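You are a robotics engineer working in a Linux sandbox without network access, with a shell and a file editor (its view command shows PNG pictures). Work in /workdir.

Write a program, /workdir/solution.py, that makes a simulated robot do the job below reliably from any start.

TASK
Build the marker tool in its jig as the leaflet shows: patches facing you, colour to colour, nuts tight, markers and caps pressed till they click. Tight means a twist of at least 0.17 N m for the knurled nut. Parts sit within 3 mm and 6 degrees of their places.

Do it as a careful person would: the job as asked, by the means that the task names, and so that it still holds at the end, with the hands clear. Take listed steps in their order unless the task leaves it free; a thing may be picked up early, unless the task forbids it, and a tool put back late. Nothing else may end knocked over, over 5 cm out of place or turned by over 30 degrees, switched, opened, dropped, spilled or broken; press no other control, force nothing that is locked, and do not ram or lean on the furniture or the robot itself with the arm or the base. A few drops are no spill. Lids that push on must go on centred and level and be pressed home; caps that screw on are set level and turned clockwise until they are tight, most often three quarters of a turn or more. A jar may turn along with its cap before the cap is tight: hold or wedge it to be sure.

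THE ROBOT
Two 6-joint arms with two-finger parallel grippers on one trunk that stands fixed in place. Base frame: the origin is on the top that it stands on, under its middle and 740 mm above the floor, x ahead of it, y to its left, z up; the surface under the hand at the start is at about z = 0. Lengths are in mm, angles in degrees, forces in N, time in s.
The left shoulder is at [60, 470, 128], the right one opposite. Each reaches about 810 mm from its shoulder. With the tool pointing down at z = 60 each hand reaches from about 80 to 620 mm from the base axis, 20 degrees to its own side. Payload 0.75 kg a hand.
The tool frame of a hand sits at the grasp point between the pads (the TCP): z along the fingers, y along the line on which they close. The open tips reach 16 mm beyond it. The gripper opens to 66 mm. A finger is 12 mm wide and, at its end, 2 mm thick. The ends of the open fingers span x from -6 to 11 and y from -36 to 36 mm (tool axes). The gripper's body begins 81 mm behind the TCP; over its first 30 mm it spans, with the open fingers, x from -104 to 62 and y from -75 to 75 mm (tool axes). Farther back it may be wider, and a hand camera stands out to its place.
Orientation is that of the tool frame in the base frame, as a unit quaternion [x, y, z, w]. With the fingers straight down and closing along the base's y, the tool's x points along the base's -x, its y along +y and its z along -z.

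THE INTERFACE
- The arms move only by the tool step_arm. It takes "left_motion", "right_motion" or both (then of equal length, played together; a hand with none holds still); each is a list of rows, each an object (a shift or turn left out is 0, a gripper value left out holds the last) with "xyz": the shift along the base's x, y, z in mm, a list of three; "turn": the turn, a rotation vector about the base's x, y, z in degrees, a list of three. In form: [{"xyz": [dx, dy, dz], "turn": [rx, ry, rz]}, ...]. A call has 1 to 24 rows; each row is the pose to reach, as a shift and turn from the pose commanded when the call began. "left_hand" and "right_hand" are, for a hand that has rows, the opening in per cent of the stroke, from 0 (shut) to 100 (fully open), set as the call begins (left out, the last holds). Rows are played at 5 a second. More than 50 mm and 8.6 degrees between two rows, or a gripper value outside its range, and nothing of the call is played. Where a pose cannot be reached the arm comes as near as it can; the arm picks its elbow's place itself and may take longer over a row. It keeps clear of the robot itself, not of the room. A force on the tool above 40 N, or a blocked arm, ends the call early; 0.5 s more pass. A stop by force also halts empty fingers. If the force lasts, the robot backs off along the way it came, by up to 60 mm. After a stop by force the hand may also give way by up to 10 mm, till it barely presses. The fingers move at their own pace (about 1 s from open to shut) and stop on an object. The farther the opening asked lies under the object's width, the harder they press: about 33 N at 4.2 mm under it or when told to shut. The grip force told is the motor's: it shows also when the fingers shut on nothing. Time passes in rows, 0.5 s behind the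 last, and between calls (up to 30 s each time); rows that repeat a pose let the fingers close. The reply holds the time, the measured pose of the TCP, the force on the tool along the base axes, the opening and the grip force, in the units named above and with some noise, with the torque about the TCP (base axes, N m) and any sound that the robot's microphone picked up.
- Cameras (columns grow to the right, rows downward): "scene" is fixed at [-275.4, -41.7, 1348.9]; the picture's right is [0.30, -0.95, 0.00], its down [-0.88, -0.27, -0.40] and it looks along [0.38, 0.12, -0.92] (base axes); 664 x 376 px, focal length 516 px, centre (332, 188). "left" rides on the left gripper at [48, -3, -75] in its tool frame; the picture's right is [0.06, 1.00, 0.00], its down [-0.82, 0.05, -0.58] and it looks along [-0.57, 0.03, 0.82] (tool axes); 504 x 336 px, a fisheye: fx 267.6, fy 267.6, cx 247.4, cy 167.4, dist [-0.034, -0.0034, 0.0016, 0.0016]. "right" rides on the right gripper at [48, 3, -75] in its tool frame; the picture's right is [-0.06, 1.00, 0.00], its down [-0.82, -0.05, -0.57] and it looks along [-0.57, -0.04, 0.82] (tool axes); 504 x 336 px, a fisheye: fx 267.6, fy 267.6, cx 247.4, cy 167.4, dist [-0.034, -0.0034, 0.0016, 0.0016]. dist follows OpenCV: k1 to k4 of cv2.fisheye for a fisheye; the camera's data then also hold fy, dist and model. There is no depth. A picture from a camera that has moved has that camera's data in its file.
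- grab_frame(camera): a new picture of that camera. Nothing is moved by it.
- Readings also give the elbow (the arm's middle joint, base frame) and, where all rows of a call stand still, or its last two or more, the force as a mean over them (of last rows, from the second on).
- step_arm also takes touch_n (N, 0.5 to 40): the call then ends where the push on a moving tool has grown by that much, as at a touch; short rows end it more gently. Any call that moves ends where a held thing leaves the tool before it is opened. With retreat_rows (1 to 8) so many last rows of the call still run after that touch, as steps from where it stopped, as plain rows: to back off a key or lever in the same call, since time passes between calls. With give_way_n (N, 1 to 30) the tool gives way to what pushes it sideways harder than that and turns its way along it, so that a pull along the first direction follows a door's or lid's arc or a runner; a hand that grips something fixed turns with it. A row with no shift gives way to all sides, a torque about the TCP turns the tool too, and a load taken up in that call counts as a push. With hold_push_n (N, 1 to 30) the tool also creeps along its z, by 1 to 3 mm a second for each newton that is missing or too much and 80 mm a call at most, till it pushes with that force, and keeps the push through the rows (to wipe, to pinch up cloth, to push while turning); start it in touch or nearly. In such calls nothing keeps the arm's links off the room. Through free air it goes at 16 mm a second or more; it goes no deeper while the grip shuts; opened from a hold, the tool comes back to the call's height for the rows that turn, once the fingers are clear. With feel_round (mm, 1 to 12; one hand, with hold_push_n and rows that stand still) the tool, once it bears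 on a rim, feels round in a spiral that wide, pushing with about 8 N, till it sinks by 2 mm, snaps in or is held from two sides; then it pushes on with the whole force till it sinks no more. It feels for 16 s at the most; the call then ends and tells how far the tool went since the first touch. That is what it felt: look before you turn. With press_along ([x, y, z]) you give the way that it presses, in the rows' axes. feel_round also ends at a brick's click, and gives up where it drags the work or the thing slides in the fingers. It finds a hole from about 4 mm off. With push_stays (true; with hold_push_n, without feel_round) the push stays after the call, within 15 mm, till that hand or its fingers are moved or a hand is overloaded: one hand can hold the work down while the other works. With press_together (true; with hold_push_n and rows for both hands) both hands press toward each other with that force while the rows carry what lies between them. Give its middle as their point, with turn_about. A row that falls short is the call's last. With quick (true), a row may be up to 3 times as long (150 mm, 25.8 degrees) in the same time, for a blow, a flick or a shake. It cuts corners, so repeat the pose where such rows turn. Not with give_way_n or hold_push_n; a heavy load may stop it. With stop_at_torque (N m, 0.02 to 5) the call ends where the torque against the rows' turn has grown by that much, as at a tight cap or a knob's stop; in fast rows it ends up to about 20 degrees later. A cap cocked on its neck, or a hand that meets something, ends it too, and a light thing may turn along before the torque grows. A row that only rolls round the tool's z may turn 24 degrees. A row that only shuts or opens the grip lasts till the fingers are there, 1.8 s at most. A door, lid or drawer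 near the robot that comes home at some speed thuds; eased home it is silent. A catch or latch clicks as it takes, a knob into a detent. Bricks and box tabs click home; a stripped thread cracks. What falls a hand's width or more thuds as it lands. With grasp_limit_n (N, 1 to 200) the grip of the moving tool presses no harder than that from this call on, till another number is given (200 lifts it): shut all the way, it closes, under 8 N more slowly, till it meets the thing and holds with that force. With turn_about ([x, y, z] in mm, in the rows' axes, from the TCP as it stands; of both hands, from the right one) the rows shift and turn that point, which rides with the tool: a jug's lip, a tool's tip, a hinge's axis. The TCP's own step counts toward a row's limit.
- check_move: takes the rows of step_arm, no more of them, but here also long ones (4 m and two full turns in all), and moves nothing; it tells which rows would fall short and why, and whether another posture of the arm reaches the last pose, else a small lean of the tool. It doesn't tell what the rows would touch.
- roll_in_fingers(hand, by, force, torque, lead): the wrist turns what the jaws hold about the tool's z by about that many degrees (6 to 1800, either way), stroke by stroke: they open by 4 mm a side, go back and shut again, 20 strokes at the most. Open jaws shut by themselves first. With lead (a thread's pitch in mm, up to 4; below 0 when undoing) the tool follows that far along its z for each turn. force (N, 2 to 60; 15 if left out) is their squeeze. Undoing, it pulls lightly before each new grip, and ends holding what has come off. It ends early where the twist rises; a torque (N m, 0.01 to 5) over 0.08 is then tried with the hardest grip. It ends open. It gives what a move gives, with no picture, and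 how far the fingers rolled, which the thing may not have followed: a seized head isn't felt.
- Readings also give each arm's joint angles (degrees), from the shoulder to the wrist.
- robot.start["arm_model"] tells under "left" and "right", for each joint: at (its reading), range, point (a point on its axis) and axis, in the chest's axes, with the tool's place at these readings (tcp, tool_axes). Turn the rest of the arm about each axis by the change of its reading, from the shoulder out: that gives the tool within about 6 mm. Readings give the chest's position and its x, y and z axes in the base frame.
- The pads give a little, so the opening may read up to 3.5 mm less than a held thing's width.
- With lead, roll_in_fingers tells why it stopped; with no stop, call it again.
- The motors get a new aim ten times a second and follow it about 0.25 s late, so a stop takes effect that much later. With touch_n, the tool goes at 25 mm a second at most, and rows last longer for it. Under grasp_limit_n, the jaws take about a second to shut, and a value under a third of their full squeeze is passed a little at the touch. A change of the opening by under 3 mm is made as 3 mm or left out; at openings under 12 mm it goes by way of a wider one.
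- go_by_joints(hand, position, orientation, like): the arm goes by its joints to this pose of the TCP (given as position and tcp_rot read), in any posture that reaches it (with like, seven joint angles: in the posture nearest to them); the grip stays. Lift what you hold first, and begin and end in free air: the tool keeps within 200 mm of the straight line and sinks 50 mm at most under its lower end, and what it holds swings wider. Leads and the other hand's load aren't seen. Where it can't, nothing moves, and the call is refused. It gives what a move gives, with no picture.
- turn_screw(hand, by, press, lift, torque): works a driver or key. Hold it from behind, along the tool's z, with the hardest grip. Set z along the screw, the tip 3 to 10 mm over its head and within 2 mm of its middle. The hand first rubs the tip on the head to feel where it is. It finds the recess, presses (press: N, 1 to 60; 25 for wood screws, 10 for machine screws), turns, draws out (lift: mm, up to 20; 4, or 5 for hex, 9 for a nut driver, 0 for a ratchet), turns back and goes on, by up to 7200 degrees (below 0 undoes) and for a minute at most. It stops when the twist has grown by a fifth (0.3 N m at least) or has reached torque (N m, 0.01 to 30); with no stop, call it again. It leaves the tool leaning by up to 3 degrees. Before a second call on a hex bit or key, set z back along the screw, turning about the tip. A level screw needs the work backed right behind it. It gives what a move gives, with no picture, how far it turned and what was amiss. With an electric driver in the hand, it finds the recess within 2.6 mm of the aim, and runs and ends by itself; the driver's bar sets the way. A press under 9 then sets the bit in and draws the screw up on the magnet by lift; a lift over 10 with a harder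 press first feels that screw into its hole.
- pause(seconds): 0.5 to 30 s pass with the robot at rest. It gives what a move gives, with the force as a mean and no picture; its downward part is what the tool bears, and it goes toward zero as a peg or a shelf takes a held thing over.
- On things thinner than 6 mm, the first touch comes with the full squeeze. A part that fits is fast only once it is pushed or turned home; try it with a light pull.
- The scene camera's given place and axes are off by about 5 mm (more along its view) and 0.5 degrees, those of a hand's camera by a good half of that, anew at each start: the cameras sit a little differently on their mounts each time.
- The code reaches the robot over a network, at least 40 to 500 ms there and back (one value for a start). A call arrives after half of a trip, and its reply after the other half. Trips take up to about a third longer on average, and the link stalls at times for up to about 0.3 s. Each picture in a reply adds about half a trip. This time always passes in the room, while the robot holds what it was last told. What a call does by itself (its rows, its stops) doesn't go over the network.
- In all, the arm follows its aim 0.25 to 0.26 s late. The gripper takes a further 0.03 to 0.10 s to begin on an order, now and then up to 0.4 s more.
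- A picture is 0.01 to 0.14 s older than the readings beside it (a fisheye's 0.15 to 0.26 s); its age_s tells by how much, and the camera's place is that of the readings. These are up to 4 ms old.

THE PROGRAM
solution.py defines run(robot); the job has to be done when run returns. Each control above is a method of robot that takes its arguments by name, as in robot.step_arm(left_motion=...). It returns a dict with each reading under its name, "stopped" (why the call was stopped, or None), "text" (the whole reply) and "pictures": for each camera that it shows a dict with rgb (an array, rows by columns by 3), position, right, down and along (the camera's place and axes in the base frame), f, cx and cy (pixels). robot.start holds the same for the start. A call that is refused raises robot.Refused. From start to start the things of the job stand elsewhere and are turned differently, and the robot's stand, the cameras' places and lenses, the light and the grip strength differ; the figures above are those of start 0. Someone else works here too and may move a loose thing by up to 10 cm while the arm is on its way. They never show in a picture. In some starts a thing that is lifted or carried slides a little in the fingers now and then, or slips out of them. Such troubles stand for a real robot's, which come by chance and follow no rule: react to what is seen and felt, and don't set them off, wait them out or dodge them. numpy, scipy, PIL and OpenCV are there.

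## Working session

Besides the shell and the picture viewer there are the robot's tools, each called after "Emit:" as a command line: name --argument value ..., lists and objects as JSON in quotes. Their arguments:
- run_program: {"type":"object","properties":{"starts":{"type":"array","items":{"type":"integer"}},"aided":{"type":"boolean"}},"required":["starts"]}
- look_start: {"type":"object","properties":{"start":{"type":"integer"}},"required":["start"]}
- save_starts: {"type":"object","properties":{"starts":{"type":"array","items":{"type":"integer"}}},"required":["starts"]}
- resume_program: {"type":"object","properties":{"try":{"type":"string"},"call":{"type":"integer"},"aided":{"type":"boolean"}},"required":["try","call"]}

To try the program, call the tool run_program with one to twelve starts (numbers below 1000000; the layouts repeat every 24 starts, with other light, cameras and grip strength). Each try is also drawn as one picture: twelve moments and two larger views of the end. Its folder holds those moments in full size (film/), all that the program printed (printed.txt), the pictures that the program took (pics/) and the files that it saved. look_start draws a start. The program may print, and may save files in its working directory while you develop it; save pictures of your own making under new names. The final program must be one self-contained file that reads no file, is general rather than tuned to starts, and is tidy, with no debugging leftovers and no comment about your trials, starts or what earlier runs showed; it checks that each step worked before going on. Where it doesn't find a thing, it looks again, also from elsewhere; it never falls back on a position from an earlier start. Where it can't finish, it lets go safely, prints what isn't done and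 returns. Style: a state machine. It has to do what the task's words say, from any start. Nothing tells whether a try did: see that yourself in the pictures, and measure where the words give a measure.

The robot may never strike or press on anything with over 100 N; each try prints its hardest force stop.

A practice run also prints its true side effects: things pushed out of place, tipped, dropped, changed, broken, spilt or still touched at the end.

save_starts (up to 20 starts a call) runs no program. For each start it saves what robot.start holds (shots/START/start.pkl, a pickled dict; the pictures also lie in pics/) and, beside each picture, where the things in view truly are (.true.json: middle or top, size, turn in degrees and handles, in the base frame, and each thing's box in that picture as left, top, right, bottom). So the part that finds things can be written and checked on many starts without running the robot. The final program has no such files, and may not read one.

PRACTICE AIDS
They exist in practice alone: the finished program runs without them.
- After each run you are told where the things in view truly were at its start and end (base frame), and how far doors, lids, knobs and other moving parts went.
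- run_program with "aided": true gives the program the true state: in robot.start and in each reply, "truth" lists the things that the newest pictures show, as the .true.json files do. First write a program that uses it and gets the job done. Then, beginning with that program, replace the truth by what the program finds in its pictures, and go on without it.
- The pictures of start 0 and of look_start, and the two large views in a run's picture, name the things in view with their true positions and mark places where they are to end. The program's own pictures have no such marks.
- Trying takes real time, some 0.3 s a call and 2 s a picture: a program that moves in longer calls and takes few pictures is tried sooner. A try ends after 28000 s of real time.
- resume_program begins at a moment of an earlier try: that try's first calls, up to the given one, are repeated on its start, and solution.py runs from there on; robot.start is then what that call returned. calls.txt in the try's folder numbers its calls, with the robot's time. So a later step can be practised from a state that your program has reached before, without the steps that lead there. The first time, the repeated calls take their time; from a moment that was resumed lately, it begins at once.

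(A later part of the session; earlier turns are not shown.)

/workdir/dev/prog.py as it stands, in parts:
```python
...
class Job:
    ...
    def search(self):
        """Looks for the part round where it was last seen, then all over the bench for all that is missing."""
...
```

```bash
cd /workdir && sed -n 419,432p runs/066_start254/printed.txt | cut -c1-120; python3 - <<'EOF'
import glob,re,collections
S=collections.defaultdict(list)
for f in sorted(glob.glob('/workdir/runs/06[456]*/printed.txt')):
    for b in re.split(r'\n\[\d+ t=',open(f).read()):
        m=re.search(r'^(?:\w+ )?(cap|spring|plunger|marker) left  cost ([\d.]+) lean (\d+)',b,re.M)
        if m: S[m.group(1),int(m.group(3)),f[14:17] if m.group(1)=='cap' else ''].append((b.count('does not go in'),b.count('  enter')))
for k in sorted(S): print(k,len(S[k]),'catches',sum(a for a,_ in S[k]),'enters',sum(a for _,a in S[k]))
EOF
grep -h "aligned" runs/06[456]*/printed.txt | sed 's/\[/ /;s/\]/ /' | awk '$4>2.5||$4<-2.5' | wc -l;  grep "aligned" runs/06[456]*/printed.txt | sed 's/\[/ /;s/\]/ /' | awk '$5>2.5||$5<-2.5{print $1,$5}' | cut -c6-17,30-40 | tr '\n' ' '
```

```text
  drift [0. 0. 0.] 0.0
  check [ 1.42 -0.27  1.17 -0.1  -0.11 -0.  ] 0.63
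[791 t=1388] purple cap
  inspect orange cap [43.04 93.97 10.51] [ 0.97 -0.23  0.01] 2 0.98
orange cap left aside cost 7.9 lean 90 66 66
  pick orange cap [-0.34  0.42 -1.34  0.16  0.7   0.13] 1.12
  pick orange cap [-0.08  0.01  0.42 -0.01 -0.04 -0.01] 1.14
  grip 48.2 [-0.95  0.62  0.62 -0.37 -0.5  -0.2 ]
  hold [ 0.65 -0.01 -1.5   0.04 -0.   -0.09] 0.79 48.2 1
  hold [ 0.7  -0.01 -1.65  0.12 -0.   -0.06] 0.76 48.2 2
  sink -0.3 [-0.09 -0.9   2.92 -0.15 -0.27  0.43] [-0.1 -0.1 12.1]
[819 t=1450] orange cap
  inspect orange cap [119.55 159.13   8.52] [-0.01 -1.   -0.  ] 2 0.45
orange cap left  cost 17.4 lean 65 35.2 35.2
('cap', 55, '064') 15 catches 19 enters 33
('cap', 55, '065') 41 catches 68 enters 97
('cap', 55, '066') 20 catches 4 enters 24
('cap', 65, '064') 4 catches 1 enters 5
('cap', 65, '065') 7 catches 10 enters 17
('cap', 65, '066') 8 catches 5 enters 12
('marker', 0, '') 1 catches 0 enters 1
('marker', 15, '') 29 catches 0 enters 29
('marker', 25, '') 26 catches 20 enters 45
('marker', 35, '') 12 catches 0 enters 10
('marker', 45, '') 14 catches 1 enters 15
('marker', 55, '') 4 catches 2 enters 6
('plunger', 0, '') 80 catches 3 enters 79
('plunger', 12, '') 15 catches 1 enters 16
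('plunger', 22, '') 1 catches 0 enters 1
('plunger', 45, '') 5 catches 10 enters 10
('plunger', 55, '') 2 catches 2 enters 2
('spring', 0, '') 99 catches 40 enters 99
('spring', 12, '') 36 catches 8 enters 36
('spring', 45, '') 2 catches 0 enters 2
('spring', 55, '') 31 catches 25 enters 31
19
064_start225: 13.09 066_start254: 14.36 066_start254: 14.18 066_start254: 14.1 066_start254: 14.1 066_start261: 15.42 066_start261: 16.39 066_start261: 12.67 066_start261: 10.3 066_start261: 5.54 066_start261: 4.74 066_start261: 14.12 066_start261: 13.01 066_start261: 12.44 066_start261: 5.44 066_start261: 4.88 066_start261: 6.24 066_start261: 14.62 066_start261: 14.84 
```

```bash
cd /workdir && wc -l src/*.py && cat src/m_job.py
```

```text
   216 src/a_core.py
   198 src/b_arm.py
   189 src/c_view.py
   134 src/d_shapes.py
   116 src/e_fit.py
    54 src/f_parts.py
   153 src/g_room.py
   500 src/h_find.py
   217 src/i_grasp.py
   181 src/k_cell.py
   293 src/l_hands.py
   301 src/m_job.py
  2552 total


# ------------------------------------------------------------------- the job

# For each kind: its height in the housing when let go; how far above that it enters, is first looked at and is
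# carried; and how often it is tried in one grip.
Fit = collections.namedtuple("Fit", "height entry look rise tries")
FITS = {"housing": Fit(0, 10, 26, 90, 6), "spring": Fit(64.5, 15.5, 31.5, 45, 1), "plunger": Fit(46.5, 33.5, 49.5, 65, 4),
        "plate": Fit(80, 18, 34, 50, 6), "nut": Fit(90, 8, 24, 40, 4), "marker": Fit(56, 40, 56, 65, math.inf),
        "cap": Fit(142, 20, 46, 60, 4)}
FASTENED = ("nut", "marker", "cap")
MOST_TROUBLES = 9
# Where a part is tried after it has caught, along the line of sight and across it.
RETRIES = ((0, 0), (0, 0), (1, 0), (-1, 0), (0, -0.9), (0, 0.9), (1.9, 0), (-1.9, 0), (1, -1), (-1, 1), (-1, -1), (1, 1))
NEARER = {"spring": 0.3, "plunger": 0.3}  # how much nearer to the camera a bore is aimed at than it is seen


class Step:
    """A part, and where along the housing it belongs."""

    def __init__(self, part, x=0.0):
        self.part, self.x = part, x
        self.done = self.let_in = self.lost = False
        self.troubles = self.catches = self.put_off = 0
        self.blanks = []


class Job:
    """The state machine. Each state is a method that returns the next one."""

    def __init__(self, robot):
        self.cell = cell = Cell(robot)
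        self.room = cell.room
        coloured = lambda kind: [Step(cell.add(kind, None, colour), x) for colour, x in zip(COLOURS, BORES)][::-1]
        self.steps = ([Step(cell.add("housing", None))] + [Step(cell.add("spring", None), x) for x in BORES]
                      + coloured("plunger") + [Step(cell.add("plate", None))]
                      + [Step(cell.add("nut", None), x) for x in STUDS] + coloured("marker") + coloured("cap"))
        self.step, self.housing = self.steps[0], self.steps[0].part
        self.hand = self.trouble = None
        self.aside = False

    def run(self):
        state = self.survey
        for _ in range(60 * len(self.steps)):
            try:
                state = state()
            except (Trouble, self.cell.robot.Refused) as trouble:
                print(f"trouble: {trouble}")
                self.trouble, state = trouble, self.recover
            if state is None:
                break
        undone = [str(step.part) for step in self.steps if not step.done]
        print("not done: " + ", ".join(undone) if undone else "the marker tool is built")

    @property
    def part(self):
        return self.step.part

    @property
    def goal(self):
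        frame = self.housing.T if self.steps[0].done else self.cell.jig.T @ pose(SEAT * EZ)
        return frame @ pose((self.step.x, 0, FITS[self.part.kind].height))

    @property
    def anchor(self):
        """The thing that takes the part. Under the plate too little of the housing shows, so a nut goes by the jig."""
        if self.part.kind in ("housing", "nut"):
            return self.cell.jig
        kind = {"marker": "plunger", "cap": "marker"}.get(self.part.kind, "housing")
        return next(s.part for s in self.steps if s.part.kind == kind and s.part.colour in (None, self.part.colour))

    def survey(self):
        parts = [step.part for step in self.steps]
        self.cell.survey()
        self.cell.detect(parts, self.cell.views)
        print([str(s.part) for s in self.steps if s.part.T is None])  # DEV
        self.cell.fill_rack([part for part in parts if part.kind == "marker"])
        return self.choose

    def choose(self):
        self.hand = None
        _keep(self.cell.robot, self, str(self.step and self.step.part))  # DEV
        pending = [step for step in self.steps if not step.done]
        if not pending:
            return self.finish
        pending.sort(key=lambda step: (list(FITS).index(step.part.kind), step.put_off))
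        unseen = [step for step in pending if step.part.T is None and step.troubles < 2]
        in_the_way = [step for step in pending[1:] if pending[0].part is self.housing and self.on_jig(step.part)]
        self.step = (unseen + in_the_way + pending)[0]
        self.aside = self.step is not pending[0]
        if _STOP(self): return None  # DEV
        return self.search if self.step.lost or self.part.T is None else self.inspect

    def is_at_goal(self, aside, above):
        """Whether the part stands within some way of its place's axis, and no more than some way above it."""
        off = self.part.T[:3, 3] - self.goal[:3, 3]
        return not self.aside and norm(off[:2]) < aside and -10 < off[2] < above and not is_lying(self.part.T)

    def on_jig(self, part):
        return part.T is not None and np.all(np.abs(place(inverse(self.cell.jig.T), part.middle)[:2]) < (105, 50))

    def search(self):
        """Looks for the part round where it was last seen, then all over the bench for all that is missing."""
        cell, part, step = self.cell, self.part, self.step
        if part.T is not None:
            x, y, _ = point = part.middle * (1, 1, 0)
            out = azimuth(point - cell.arm_for(point).shoulder)
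            views = cell.look_at(point, out + np.array([-80, -25, 25, 80]), 230, self.room.things)
            cell.detect([part], views, (x - 140, x + 140, y - 140, y + 140), step.blanks)
        if part.T is None:
            missing = [s.part for s in self.steps if not s.done and s.part.T is None]
            cell.detect(missing, cell.comb(), blanks=step.blanks)
        if part.T is None:
            step.troubles += 1
            raise Trouble(f"the {part} was not found")
        print("  found", part, part.middle)  # DEV
        step.lost = False
        return self.choose

    def inspect(self):
        """Looks closely at a spring, which shows faintly, and at the ends of a part that lies."""
        cell, part, others = self.cell, self.part, self.room.standing(self.part)
        point = np.r_[part.middle[:2], support(others, part.middle[:2])]
        if part.kind == "spring":
            out = azimuth(point - cell.arm_for(point).shoulder)
            views = cell.look_at(part.middle, (out - 50, out + 50), skip=[part], slant=22)
        elif is_lying(part.T):
            views = [view for z, look in ((0, 0), (2 * part.shape.middle[2], 180)) for view in
                     cell.look_at(place(part.T, z * EZ), [azimuth(part.axis) + look], skip=[part], slant=22)]
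        else:
            return self.plan
        if part.kind in ("spring", "nut"):
            found, sure = best_reading(views, (part.kind,), None, others, point)
            T = found.T
        else:
            T, sure = refit(part, views, others)
        print("  inspect", part, place(T, part.shape.middle), T[:3, 2], len(views), round(sure, 2))  # DEV
        if sure < 0.4:
            self.step.blanks += [part.middle] * (part.kind == "spring")
            raise Lost(f"the {part} is not where it was thought to be")
        part.T = T
        if part.kind in ("plunger", "cap") and open_end_lead(part, views, others) < 0:
            part.T = end_for_end(part)
        return self.plan

    def plan(self):
        """Plans to bring the part to its place or, failing that, to where the left arm can get at it."""
        cell, part, rise = self.cell, self.part, FITS[self.part.kind].rise
        self.room.cramped = False
        plan = None if self.aside else plan_fit(self.room, cell.left, part, self.goal, rise)
        peers = [step for step in self.steps if step.part.kind == part.kind and not step.done]
        if plan is None and part.kind == "marker" and not self.aside and self.step.put_off < len(peers) - 1:
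            self.step.put_off += 1
            return self.choose
        self.aside = plan is None
        arms = sorted(cell.arms, key=lambda arm: norm(part.middle - arm.shoulder))
        for self.room.cramped, tilt, arm in itertools.product((False, True), resting_tilts(part), arms):
            plan = plan or plan_aside(self.room, arm, cell.left, part, self.goal, rise, tilt)
        if plan is None:
            self.step.put_off += 1
            raise Trouble(f"there is no way to take the {part}")
        print(part, plan.arm.side, "aside" * self.aside, "cost %.1f lean %.0f" % (plan.cost, angle_between(plan.grasp.hold[:3, 2], -EZ)), plan.opening, plan.release)  # DEV
        self.hand = Hand(cell, part, plan)
        return self.pick

    def pick(self):
        self.hand.pick()
        if self.part.kind in FASTENED and self.is_at_goal(3, 7):
            self.hand.resume()
            return self.screw if self.part.kind == "nut" else self.press
        self.hand.lift()
        return self.set_aside if self.aside else self.fit

    def set_aside(self):
        self.hand.set_down()
        return self.choose

    def put_back(self):
        """A part may turn in the fingers where it catches, so in time it is taken anew."""
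        self.hand.put_back()
        return self.choose

    def fit(self):
        hand, kind = self.hand, self.part.kind
        _, entry, look, rise, _ = FITS[kind]
        stations = [look * EZ, (entry + 4) * EZ]
        if kind == "plate":  # it hides the housing from straight above
            stations.insert(0, look * EZ - 45 * self.housing.T[:3, 1])
        offset = np.subtract(RETRIES[self.step.catches % len(RETRIES)], (NEARER.get(kind, 0), 0))
        hand.carry(rise)
        hand.align(stations, self.anchor, offset)
        if hand.setbacks and hand.turned > 5 and kind != "marker":
            hand.withdraw(rise)
            return self.put_back
        if _STOP(self, "aligned"): return None  # DEV
        if kind == "housing":
            hand.enter(entry, 7)
            hand.sink(-3)
        elif kind == "nut":
            hand.start_thread(-np.sign(self.step.x) * self.housing.T[:3, 0])
            return self.screw
        else:
            hand.insert(entry, 4 * (kind in FASTENED))
        return self.press if kind in FASTENED else self.let_go

    def press(self):
        if not self.hand.press():
            self.hand.release()
            raise Trouble(f"the {self.part} did not click")
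        return self.let_go

    def screw(self):
        self.hand.screw()
        return self.let_go

    def let_go(self):
        self.step.let_in = True
        self.hand.release()
        return self.check

    def check(self):
        """Makes sure by sight that the part is in its place."""
        cell, part, step = self.cell, self.part, self.step
        self.hand = None
        if part.kind == "spring":
            return self.check_spring
        goal, others = self.goal, self.room.standing(part)
        part.T = max(spins_of(part, goal), key=lambda T: np.trace(T[:3, :3].T @ part.T[:3, :3]))
        views = [] if part is self.housing else [cell.picture(cell.left)]
        for looks in ((-50, 50), (-90, 0)) if part is self.housing else ((), (-50, 50)):
            views += cell.look_at(part.middle + 10 * EZ, looks, 170, self.room.things, 22)
            for view in views:
                view.set_pose(inverse(cell.drift([view])) @ view.T)
            T, share = seated_pose(part, views, others)
            print("  check", twist_between(part.T, T), round(share, 2))  # DEV
            if part is self.housing and share > 0.3 and patches_lead(T, views, others) < 0:
                part.T = T @ flat_pose(0, 0, 0, 180)
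                raise Trouble("the housing has its patches to the back")
            off = T[:3, 3] - goal[:3, 3]
            seated = norm(off[:2]) < 2.8 and -5 < off[2] < 2.8 and angle_between(T[:3, 2], goal[:3, 2]) < 4
            if share > 0.3 and seated and (step.let_in or part.kind not in FASTENED):
                part.T = flat_pose(*T[:2, 3], SEAT, yaw_of(T)) if part is self.housing else part.T
                step.done = cell.loaded = True
                return self.choose
        step.let_in = False
        if share > 0.3:
            part.T = T
            raise Trouble(f"the {part} is not seated")
        raise Lost(f"the {part} is not in its place")

    def check_spring(self):
        """Looks for the wire in the bore. In deep shade none shows; then it must have been let go inside."""
        cell, mouth = self.cell, self.housing.T @ pose((self.step.x, 0, HOUSING_TOP))
        seen = glints_in(mouth, cell.picture(cell.left))
        for look in (-60, 10, 80):
            seen = seen or any(glints_in(mouth, view) for view in cell.look_at(mouth[:3, 3], [look], 150, self.room.things, -12))
        print("  glints", seen)  # DEV
        if not seen and not self.step.let_in:
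            raise Lost("the spring is not in its bore")
        self.part.T, self.step.done = None, True
        return self.choose

    def recover(self):
        """Gets the hand clear, and goes on from what it holds."""
        step, hand, caught = self.step, self.hand, isinstance(self.trouble, Caught)
        step.catches += caught
        step.troubles += not caught or step.catches > 1.5 * len(RETRIES)
        if step.troubles > MOST_TROUBLES:
            return {1: self.give_up, 2: self.give_up, 3: self.finish}.get(step.troubles - MOST_TROUBLES)
        if self.cell.jig is None:
            return self.survey
        taken = hand is not None and hand.taken is not None
        if hand is not None and not taken:
            self.room.shunned.append(hand.plan.source @ inverse(hand.plan.grasp.hold))
        if hand is not None and hand.withdraw(FITS[self.part.kind].rise):
            hand.setbacks += 1 if caught else 2
            if hand.setbacks >= FITS[self.part.kind].tries:
                return self.put_back
            return self.set_aside if self.aside else self.fit
        if taken and self.is_at_goal(30, 90):
            return self.check
        step.lost = taken or isinstance(self.trouble, Lost)
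        if step.lost and self.part.T is not None:
            self.part.T = shifted(self.part.T, (10 - place(self.part.T, self.part.shape.rims)[:, 2].min()) * EZ)
        return self.choose

    def give_up(self):
        """Puts back a part that is still in the hand."""
        hand = self.hand
        if hand is not None and hand.withdraw(FITS[self.part.kind].rise):
            hand.put_back()
        return self.finish

    def finish(self):
        for arm in self.cell.arms:
            self.cell.park(arm)
        return None


def run(robot):
    Job(robot).run()
```

```bash
cd /workdir && cat src/l_hands.py
```

```text
# ------------------------------------------------------------------ handling

STROKE = 160.0
# Twists in N m as they are read; the wrist's own friction takes about 0.06 of them.
SEATED, TIGHT, AMPLE = 0.16, 0.24, 0.28


class Lost(Trouble):
    """A part is not where it was thought to be."""


class Caught(Trouble):
    """A part has met the rim of its place."""


class Hand:
    """One arm taking one part and bringing it somewhere, by a plan."""

    def __init__(self, cell, part, plan):
        self.cell, self.room, self.part, self.plan, self.arm = cell, cell.room, part, plan, plan.arm
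        self.goal, self.taken, self.lifted, self.origin = plan.target, None, None, None
        self.setbacks = 0
        self.friction = 0.0  # the upward force that is read while the hand sinks freely
        self.least_sure, self.seen = 0.25, []

    @property
    def holding(self):
        return self.arm.opening == 0 and -5 < self.arm.width - self.plan.grasp.width < 2.5

    @property
    def part_pose(self):
        return self.arm.T @ self.arm.hold

    @property
    def height(self):
        return self.part_pose[2, 3] - self.goal[2, 3]

    @property
    def turned(self):
        """How far the part has turned in the fingers since it was lifted."""
        return angle_between(self.lifted[:3, 2], self.arm.hold[:3, 2])

    @property
    def tip(self):
        """The point of the part that enters first, in the tool's frame."""
        return place(self.arm.hold, 65 * EZ * (self.part.kind == "housing"))

    def tool_at(self, above):
        """The tool's pose with the part at a height above its goal."""
        return shifted(self.goal, above * EZ) @ inverse(self.arm.hold)

    def pick(self):
        arm, part, plan = self.arm, self.part, self.plan
        spin = inverse(part.T) @ plan.source
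        tool = lambda: part.T @ spin @ inverse(plan.grasp.hold)
        self.cell.travel(arm, reachable(arm, backed(tool(), HOVER)), width=plan.opening)
        views = []
        for distance in (20, 0):
            views.append(self.cell.picture(arm))
            T, sure = refit(part, views, self.room.standing(part))
            print("  pick", part, twist_between(part.T, T), round(sure, 2))  # DEV
            if sure < 0.4:
                raise Lost(f"the {part} is not where it was")
            part.T = T
            if is_reversed(part, views, self.room.standing(part)):
                part.T = end_for_end(part)
                raise Trouble(f"the {part} lies the other way round")
            arm.move(backed(tool(), distance), 14, rest=2)
        arm.settle(tool(), side=0.9, height=0.9, tries=4)
        arm.grip(0, 5, grasp_limit_n=200)
        hold = inverse(arm.T) @ part.T @ spin
        print("  grip", arm.width, twist_between(plan.grasp.hold, hold))  # DEV
        if not self.holding:
            raise Lost(f"the {part} is not between the fingers")
        self.taken = self.lifted = shifted(hold, -place(hold, self.plan.grasp.point)[1] * EY)
        arm.load, arm.hold, self.origin = part, self.taken, arm.T

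    def lift(self):
        self.arm.move(shifted(self.arm.T, GRIPS[self.part.kind][3] * EZ), 12, rest=2)
        self.look()
        self.lifted = self.arm.hold

    def resume(self):
        """Takes a part that was gripped in its place as fitted, however it is turned about its axis."""
        R = self.part_pose[:3, :3]
        self.goal = pose(self.goal[:3, 3], turn_onto(R[:, 2], self.goal[:3, 2]) @ R)

    def look(self):
        """Takes a picture, and from it how the part sits in the fingers."""
        view = self.cell.picture(self.arm)
        if not self.holding:
            raise Lost(f"the {self.part} has left the fingers")
        hold, sure = held_spring(view, self.taken) if self.part.kind == "spring" else self.steady_hold(view)
        print("  hold", twist_between(self.taken, hold), round(sure, 2), self.arm.width, len(self.seen))  # DEV
        if sure > self.least_sure:
            self.arm.hold = hold
            if self.part.kind == "spring":  # it shows far better against some grounds than others
                self.least_sure = max(self.least_sure, 0.8 * sure)
        return view

    def steady_hold(self, view):
        """The part's pose in the hand by the views since it last slid, and how sure that is."""
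        part, hold, point = self.part, self.arm.hold, self.plan.grasp.point
        fresh, share = held_part(view, part, hold, point)
        _, unmoved = fit_edges(part.shape, view.tool @ hold, [view], [0.01] * 6, reaches=(1,))
        if not self.seen or share > unmoved + 0.3 and norm(place(fresh @ inverse(hold), self.tip) - self.tip) > 1.5:
            self.seen = []
            if share > self.least_sure and norm(twist_between(self.taken, fresh)) > 3.5:
                self.taken = fresh
        self.seen = self.seen[:1] + self.seen[1:][-1:] + [view]
        return held_part(steady_view(self.seen), part, self.taken, point)

    def carry(self, rise):
        self.cell.travel(self.arm, reachable(self.arm, self.tool_at(rise)))

    def align(self, stations, anchor, offset):
        """Brings the part near to where it enters, measuring it against the anchor at some shifts from its goal.

        The offset is counted along the line of sight and across it. Too little of the jig shows behind a marker.
        """
        arm, planned, views = self.arm, self.plan.target, []
        self.friction = 2.0
        for station in stations:
            arm.move(shifted(self.tool_at(0), station), 14, rest=2)
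            self.friction = min(max(self.friction, arm.force[2]), 6.0)
            arm.settle(shifted(self.tool_at(0), station), self.tip, 1.5 if station is stations[-1] else 2.5, 2.0, 3)
            views.append(self.look())
            if anchor.kind == "marker":
                T = tip_pose(anchor, views, self.room.standing(anchor))
            else:
                T = anchor_pose(anchor, self.cell.drift(views) @ anchor.T, views, self.room.standing(anchor))
            aside = about(2, azimuth(planned[:3, 3] - views[-1].eye))[:, :2] @ offset
            self.goal = shifted(planned, place(T @ inverse(anchor.T), planned[:3, 3]) - planned[:3, 3] + aside)
            print("  anchor goal", self.goal[:3, 3] - planned[:3, 3], self.friction)  # DEV

    def enter(self, entry, depth):
        """Swings the part through its entry by the shoulder alone, which keeps it best to its line."""
        arm = self.arm
        q = arm.solve(self.tool_at(entry), arm.q)
        if q is None:
            raise Trouble(f"the place of the {self.part} is out of reach")
        poised = arm.tool(q + arm.swing(self.tip, 3))
        arm.settle(poised, self.tip, 0.45, 1.2, 9, 1.5 if self.part.kind in ROUND else 0.35)
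        print("  aligned", -arm.miss(poised, self.tip), twist_between(poised, arm.T)[3:])  # DEV
        arm.follow([arm.q + arm.swing(self.tip, entry - depth - self.height)], 3, free=False)
        print("  enter", entry - depth, twist_between(self.goal, self.part_pose), self.arm.force)  # DEV

    def sink(self, above, speed=4.0):
        """Lowers the part toward a height above its goal. Returns the height that it gets to."""
        self.arm.move(self.tool_at(above), speed, free=False)
        print("  sink", above, twist_between(self.goal, self.part_pose), self.arm.force)  # DEV
        if not self.holding:
            raise Lost(f"the {self.part} has left the fingers")
        return self.height

    def insert(self, entry, end):
        """Takes the part from just above its entry down to a height above its goal, if nothing is in its way."""
        self.enter(entry, 7)
        caught = self.height > entry - 4 or self.sink(entry - 12, 3) > entry - 9
        if caught or self.arm.force[2] > self.friction + 4.5 or self.sink(end) > end + 4:
            raise Caught(f"the {self.part} does not go in")

    def spin(self, above, first, last):
        """Turns the part clockwise about its own axis, from one angle to another, at a height above its goal."""
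        turns = np.linspace(first, last, math.ceil(abs(last - first) / 7) + 1)
        path = [reachable(self.arm, twisted(self.tool_at(above), -a * np.eye(6)[5], self.goal[:3, 3])) for a in turns]
        self.arm.follow([q for q in path if q is not None], free=False)

    def start_thread(self, inward):
        """Sets a nut on its stud and gives it a first turn. A nudge or two then tell whether the stud holds it."""
        arm = self.arm
        self.enter(8, 4)
        forth, back = min(arm.q[5] + STROKE, 150), arm.q[5] - STROKE
        self.spin(4.5, 0, forth)
        before, gone = arm.T, 0.0
        for reach in (4.5, 8.0):
            arm.move(shifted(before, reach * inward + 0.5 * EZ), 3, rest=2, free=False)
            print("  nudge", round(-arm.miss(before) @ inward, 2), self.part_pose[:3, 3] - self.goal[:3, 3], arm.force)  # DEV
            was, gone = gone, -arm.miss(before) @ inward
            if gone - was < 1.55:
                arm.move(shifted(before, max(was - 1.5, 0) * inward), 3, free=False)
                return
        self.spin(7.5, forth, back)  # so that a thread that has taken after all does not lift the housing
        raise Caught("the nut does not go onto its stud")

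    def press(self):
        """Presses the part straight down, harder and harder, till it clicks. Returns whether it did."""
        arm, before = self.arm, self.cell.clicks
        self.sink(-1, 3)
        touch = arm.aim_q
        for force in (10, 16, 22, 27, 32):
            if self.cell.clicks > before or arm.force[2] > 32:
                break
            aims = arm.subdivide([touch + arm.bend(-force * EZ, self.part_pose[:3, 3])], 3)
            stopped = arm.play(aims + aims[-1:] * 2)["stopped"]
            print("  press", force, twist_between(self.goal, self.part_pose), arm.force, stopped)  # DEV
            if stopped:
                raise Trouble(f"pressing the {self.part} was stopped: {stopped}")
        arm.play(arm.subdivide([touch], 6))
        return self.cell.clicks > before

    def roll(self, q6, step, **options):
        """Turns the last joint alone, by a step a row."""
        first = self.arm.aim_q
        angles = np.linspace(first[5], q6, math.ceil(abs(q6 - first[5]) / step) + 2)[1:]
        reply = self.arm.play([np.r_[first[:5], angle] for angle in (*angles, q6)], **options)
        if options: print("  roll", round(self.arm.q[5]), self.arm.force, self.arm.torque, (reply["stopped"] or "")[:70])  # DEV
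        return reply

    def let_go_nut(self):
        """Opens the fingers round a nut on its stud. Returns how far above its seat it is seen."""
        arm, nut = self.arm, self.part
        arm.grip(34, 3)
        T, share = fit_edges(nut.shape, nut.T, [self.cell.picture(arm)], (0.7, 0.7, 2, 1, 1, 1), reaches=(6, 4, 3, 2, 1.5, 1))
        print("  nut", twist_between(self.goal, T), round(share, 2), arm.T[:3, 3] - T[:3, 3])  # DEV
        nut.T = shifted(self.goal, np.clip(T[2, 3] - self.goal[2, 3], 0, 6) * EZ)
        return nut.T[2, 3] - self.goal[2, 3]

    def regrip_nut(self, q6, along, force):
        """Turns the wrist back round the nut, and takes it some way along the pads from the wrist's axis."""
        arm, middle = self.arm, self.part.T[:3, 3] + self.plan.grasp.hold[2, 3] * EZ
        arm.settle(pose(middle, arm.T[:3, :3]), side=3, height=3, tries=3)
        self.roll(q6, 22)
        arm.settle(pose(middle, arm.T[:3, :3]) @ pose(-along * EX), side=1, height=1.2, tries=3)
        arm.grip(0, 3, grasp_limit_n=force)
        if not self.holding:
            raise Lost("the nut is not on its stud")

    def screw(self):
        """Spins a nut down its stud, near its seat in short slow strokes, and tightens it."""
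        self.arm.load, borne = None, 0.0
        for _ in range(20):
            if borne < SEATED:
                stroke, pace, along = (STROKE, 20, 0) if self.let_go_nut() > 2.8 else (84, 8, 0.8)
                self.regrip_nut(stroke, along, 15)
            if borne > SEATED or self.roll(-stroke, pace, stop_at_torque=0.15)["stopped"]:
                borne = self.tighten()
            if borne > TIGHT:
                return
        raise Trouble("the nut does not get tight")

    def tighten(self):
        """Turns the nut slowly with a firm grip, past a rib of its knurl at most. Returns the twist that it bore."""
        arm, twists, borne = self.arm, [0.0, 0.0], 0.0
        self.let_go_nut()
        self.regrip_nut(60, PAD_MIDDLE, 200)
        for _ in range(17):
            if self.roll(arm.aim_q[5] - 3, 3)["stopped"] or arm.width < self.plan.grasp.width - 2.9:
                break
            twists.append(arm.torque[2])
            borne = max(borne, np.mean(twists[-3:]))
            if borne > AMPLE or borne > TIGHT and twists[-1] < SEATED:
                break
        print("  tighten", np.array(twists[2:]), round(borne, 2), arm.width)  # DEV
        self.roll(arm.q[5], 3)
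        return borne

    def set_down(self):
        self.carry(50)
        self.arm.move(self.tool_at(12), 14, rest=2)
        self.look()
        self.arm.settle(self.tool_at(5), side=2, height=1.5, tries=2)
        self.sink(-0.3, 3)
        self.release()

    def put_back(self):
        """Sets the part down with the hand turned as it took it, and no lower."""
        T, rims = self.origin @ self.arm.hold, self.part.shape.rims
        sunk = place(self.plan.source, rims)[:, 2].min() - place(T, rims)[:, 2].min()
        self.goal, self.plan.release = shifted(T, max(sunk, 0) * EZ), self.plan.opening
        self.set_down()

    def release(self):
        arm = self.arm
        arm.grip(None, 2)
        arm.load = None
        arm.grip(self.plan.release, 4, grasp_limit_n=200)
        arm.move(backed(arm.T, HOVER), 12, rest=2)

    def withdraw(self, rise):
        """Takes the hand out of a tight place, with the part if it still holds it. Returns whether it does."""
        arm = self.arm
        arm.grip(None, 2)
        if not self.holding:
            arm.load = None
        if arm.load is None and arm.opening == 0 and arm.width > 2:
            arm.grip(arm.width + 10, 4, grasp_limit_n=200)
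        T = backed(arm.T, HOVER) if arm.load is None else shifted(arm.T, np.clip(rise - self.height, 0, 70) * EZ)
        if self.room.clearance(arm, arm.q, arm.width) < 15 and arm.line(T) is not None:
            arm.move(T, 10, rest=2)
        return arm.load is not None
```

```bash
cd /workdir && cat src/i_grasp.py
```

```text
# ----------------------------------------------------------- planning grasps

PAD_MIDDLE, FINGER_END = 2.7, 16.0
HOVER = 42.0
LEFT_SHOULDER = Linkage("left").shoulder
# For each kind: its width in the fingers, the height of the grasp and that of the fingertips
# when the tool is upright, and how far it is lifted to come free.
GRIPS = {"housing": (34, 68, 59, 30), "plate": (34, 5.5, 1.8, 35), "spring": (20.4, 22, 17.5, 40),
         "plunger": (18, 43, 37, 40), "nut": (23.2, 11, 6, 40), "marker": (11.4, 58, 50, 48), "cap": (15.2, 31, 24, 45)}
LEANS = {"housing": (0, 15, -15, 30, -30), "plate": (0, 8, -8), "nut": (0,),
         "marker": (0, 15, 25, 35, 45, 55, 65, 75), "cap": (0, 12, 22, 32, 45, 55, 65)}
USUAL_LEANS = (0, 12, -12, 22, -22, 32, -32, 45, -45, 55, -55, 65, -65)


class Grasp:
    """A thing's pose in the hand, its width there, the point between the pads, and a cost."""

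    def __init__(self, R, point, pad, width, cost):
        self.hold, self.point, self.width, self.cost = inverse(pose(point - R @ pad, R)), point, width, cost


def grasps_of(thing, tilt, cramped):
    """The ways to hold a thing. One that is only ferried, to rest at a tilt, may be held at any slant or by its ends."""
    width, height, tips, _ = GRIPS[thing.kind]
    lying, upended, awkward = is_lying(thing.T), is_upended(thing.T), tilt is not None and thing.kind in ROUND
    length = 2 * thing.shape.middle[2]

    def pad(slant, edge):
        deep, slant = height - tips, math.radians(abs(slant))
        if lying or upended:
            over_bench = thing.shape.rounds[0, 4] if lying else length / 2
            deep = min(deep, (over_bench - 1.4 - 5.5 * math.sin(slant)) / max(math.cos(slant), 0.1))
        return np.array([PAD_MIDDLE + edge, 0, FINGER_END - deep])

    places = [(length / 2 if upended else height, 0, 0)]
    if awkward and thing.kind != "nut":
        places += [(z, 0, 5 + abs(z / length - 0.5) * 15) for z in length * np.array([0.08, 0.3, 0.92])] if lying else [
            (height, edge, 8) for edge in (-3.5, 3.5)]
    leans = range(-140, 141, 5 if cramped else 10) if awkward else LEANS.get(thing.kind, USUAL_LEANS)
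    best_lean = (angle_between(thing.axis, EZ) + tilt) / 2 if awkward else 0
    for (z, edge, extra), lean, look in itertools.product(places, leans, (0,) if thing.kind in ROUND else (0, 180)):
        if not lying or abs(lean) > 33:
            cost = extra + ((abs(lean) - best_lean) / 22) ** 2 + 3 * (lean < -20 and tilt is None)
            yield Grasp(tool_turn(look, lean), z * EZ, pad(90 * (1 + upended) - abs(lean), edge), width, cost)
    if awkward and lying and thing.kind in ("spring", "plunger", "cap"):
        for edge, slant, side in itertools.product((0, -3.5, 3.5), (0, 12, -12, 22, -22, 32, -32, 42, -42), (1, -1)):
            R = about(2, slant) @ np.c_[-side * EY, -side * EZ, EX]
            cost = 2 + 6 * (edge != 0) + (slant / 22) ** 2
            yield Grasp(R, thing.shape.middle, pad(slant, edge), np.ptp(thing.shape.rims[:, 2]), cost)


def spins_of(thing, T):
    """The poses that are as good as T, by the thing's symmetry."""
    if thing.kind not in ROUND:
        return [T @ flat_pose(0, 0, 0, a) for a in ((0, 180) if thing.kind == "plate" else (0,))]
    if is_lying(T):
        level = unit(np.cross(EZ, T[:3, 2]))
        return [pose(T[:3, 3], np.c_[np.cross(y, T[:3, 2]), y, T[:3, 2]]) for y in (level, -level)]
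    return [T @ flat_pose(0, 0, 0, a) for a in range(0, 360, 15)]


def sources_of(thing):
    """The equal poses at which a thing may be taken."""
    sources = spins_of(thing, thing.T)
    if thing.kind == "spring" and is_lying(thing.T):
        sources += spins_of(thing, end_for_end(thing))
    return sources


def reachable(arm, T):
    """The joint readings for a pose in the usual posture, or None."""
    return next((q for q in arm.solutions(T, 6) if q[4] > 14 and q[2] > 30), None)


def strain(q):
    return (abs(q[5]) / 150) ** 4 + (q[3] / 45) ** 2 + (max(55 - q[2], 0) / 15) ** 2 + (max(40 - q[4], 0) / 20) ** 2


def crowding(room, arm, q, width, thing):
    """A cost for how close the hand comes to other things; infinite where it would touch."""
    balls = body_balls(arm, q, width)
    fingers, floor = balls[:, 3] == 0, support(room.standing(), balls[:, :2])
    if (balls[:, 2] - floor).min() < -1:
        return math.inf
    balls[:, 2] = np.maximum(balls[:, 2], floor + 3)
    gaps = room.gaps(balls, [thing])
    finger_gap = gaps[fingers].min()
    body_gap = min(gaps[~fingers].min(), (balls[~fingers, 2] - balls[~fingers, 3]).min(), guard_gap(arm, q, width))
    if finger_gap < (-0.9 if room.cramped else 0.8) or body_gap < (0.3 if room.cramped else 3):
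        return math.inf
    return 6 / (finger_gap + 1) + 25 / (body_gap + 2)


def backed(T, distance):
    return T @ pose((0, 0, -distance))


def best_approach(room, arm, thing, poses, grasp, rise, bound=math.inf):
    """Of a thing's equal poses, the one best worked at with a grasp: (cost, pose, opening), or None."""
    best, options = None, []
    for T in poses:
        tool = T @ inverse(grasp.hold)
        qs = [reachable(arm, at) for at in (tool, backed(tool, HOVER), shifted(tool, rise * EZ))]
        if all(q is not None and np.abs(q - qs[0]).max() < 60 for q in qs):
            failures = sum(norm(twist_between(tool, other)) < 15 for other in room.shunned)
            options.append((max(strain(q) for q in qs) + 6 * failures, T, qs))
    for cost, T, qs in sorted(options, key=lambda option: option[0]):
        eye, point = arm.camera(qs[1])[:3, 3], place(T, [grasp.point])
        screens = [t for t in room.standing(thing) if t.kind in ROUND and t.distance(point)[0] > 8]
        if cost < bound and not any(t.hides(eye, point, 4)[0] for t in screens):
            for spare in (20, 12, 7):
                width, total = min(grasp.width + spare, 66), cost + 14 / spare
                for q, share in zip(qs, (1, 0.2, 0.2)):
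                    if total < bound:
                        total += share * crowding(room, arm, q, width, thing)
                if total < bound:
                    best, bound = (total, T, width), total
    return best


class Plan:
    """How an arm takes a thing (at one of its equal poses) and where it puts it."""

    def __init__(self, cost, arm, grasp, source, opening, target, release):
        self.cost, self.arm, self.grasp = cost, arm, grasp
        self.source, self.opening, self.target, self.release = source, opening, target, release


def takes_of(room, arm, thing, tilt=None):
    """The good ways to take a thing, the best first: (cost, grasp, pose, opening)."""
    takes, bound = [], math.inf
    for grasp in sorted(grasps_of(thing, tilt, room.cramped), key=lambda grasp: grasp.cost):
        take = grasp.cost < bound and best_approach(room, arm, thing, sources_of(thing), grasp, GRIPS[thing.kind][3])
        if take:
            takes.append((grasp.cost + take[0], grasp, *take[1:]))
            bound = bound if tilt is None else min(bound, takes[-1][0] + 5)
    return sorted(takes, key=lambda take: take[0])


def plan_move(room, arm, thing, takes, target, rise):
    """The best plan to bring a thing to a target from a height above it, or None."""
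    best, bound = None, math.inf
    for cost, grasp, source, opening in takes:
        put = cost + 1 < bound and best_approach(room, arm, thing, spins_of(thing, target), grasp, rise, bound - cost)
        if put:
            bound = cost + put[0]
            best = Plan(bound, arm, grasp, source, opening, *put[1:])
    return best


def plan_fit(room, arm, thing, goal, rise):
    return plan_move(room, arm, thing, takes_of(room, arm, thing), goal, rise)


def free_spots(room, thing, arm):
    """Free places on the bench where an arm may set a thing down for the left one, the best first."""
    points = Chart([], (120, 440, -80, 460), 20).points(10).reshape(-1, 3)
    gaps = np.min([t.distance(points) for t in room.standing(thing)], axis=0) - thing.shape.radius
    reach = lambda shoulder: np.linalg.norm((points - shoulder)[:, :2], axis=1)
    cost = 900 / np.clip(gaps, 1e-3, 70) + sum(np.maximum(np.abs(reach(shoulder) - 360) - 110, 0) ** 2 / 400
                                               for shoulder in (arm.shoulder, LEFT_SHOULDER))
    spots = []
    for i in np.argsort(cost):
        if cost[i] < 110 and all(norm(points[i, :2] - spot[:2]) > 35 for spot in spots):
            spots.append(points[i] * (1, 1, 0))
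    return spots[:8]


def resting_tilts(thing):
    """How a ferried thing may be set down. A fallen nut is stood up, a quarter of a turn at a time."""
    if thing.kind == "nut" and is_lying(thing.T):
        return 0, 90
    return (90,) if thing.axis[2] < 0.7 or thing.kind in ("cap", "marker") else (0,)


def resting_poses(thing, spot, tilt):
    if tilt:
        return [lying_pose(thing.shape, spot, yaw) for yaw in range(0, 360, 45)]
    return [flat_pose(*spot, yaw) for yaw in ((0,) if thing.kind in ROUND else range(0, 360, 45))]


def plan_aside(room, arm, left, thing, goal, rise, tilt):
    """A plan to set a thing down on the bench, from where the left arm can bring it on; or None."""
    takes, was = takes_of(room, arm, thing, tilt), thing.T
    for spot in free_spots(room, thing, arm) if takes else ():
        options = []
        for thing.T in resting_poses(thing, spot, tilt):
            if thing.kind == "nut" and tilt:
                onward = plan_move(room, left, thing, takes_of(room, left, thing, 0), pose(spot), 50)
            else:
                onward = plan_fit(room, left, thing, goal, rise)
            if onward is not None:
                options.append((onward.cost, thing.T))
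        thing.T = was
        for _, T in sorted(options, key=lambda option: option[0]):
            plan = plan_move(room, arm, thing, takes, T, 50)
            if plan is not None:
                return plan
    return None


def viewpoint(room, arm, point, look, far, skip, slant):
    """Joint readings from which the camera sees a point well, about along a heading; or None."""
    options = []
    for swing, lean, more in itertools.product((0, 25, -25, 55, -55), (5, -12, 22, 40), (0, 45, 100)):
        options.append((abs(swing) / 30 + abs(lean - slant) / 25 + more / 35, look + swing, lean, far + more))
    for _, toward, lean, distance in sorted(options):
        R = tool_turn(toward, lean)
        eye = point - distance * R @ arm.mount[:3, :3] @ unit([0, -0.26, 1])
        at = eye - R @ arm.true_mount()[:3, 3]
        q = reachable(arm, pose(at, R))
        if q is not None and norm(at - arm.shoulder) > 140 and room.clearance(arm, q, 66) > 10:
            if not any(t.hides(eye, point[None], 4)[0] for t in room.standing(*skip)):
                return q
    return None
```

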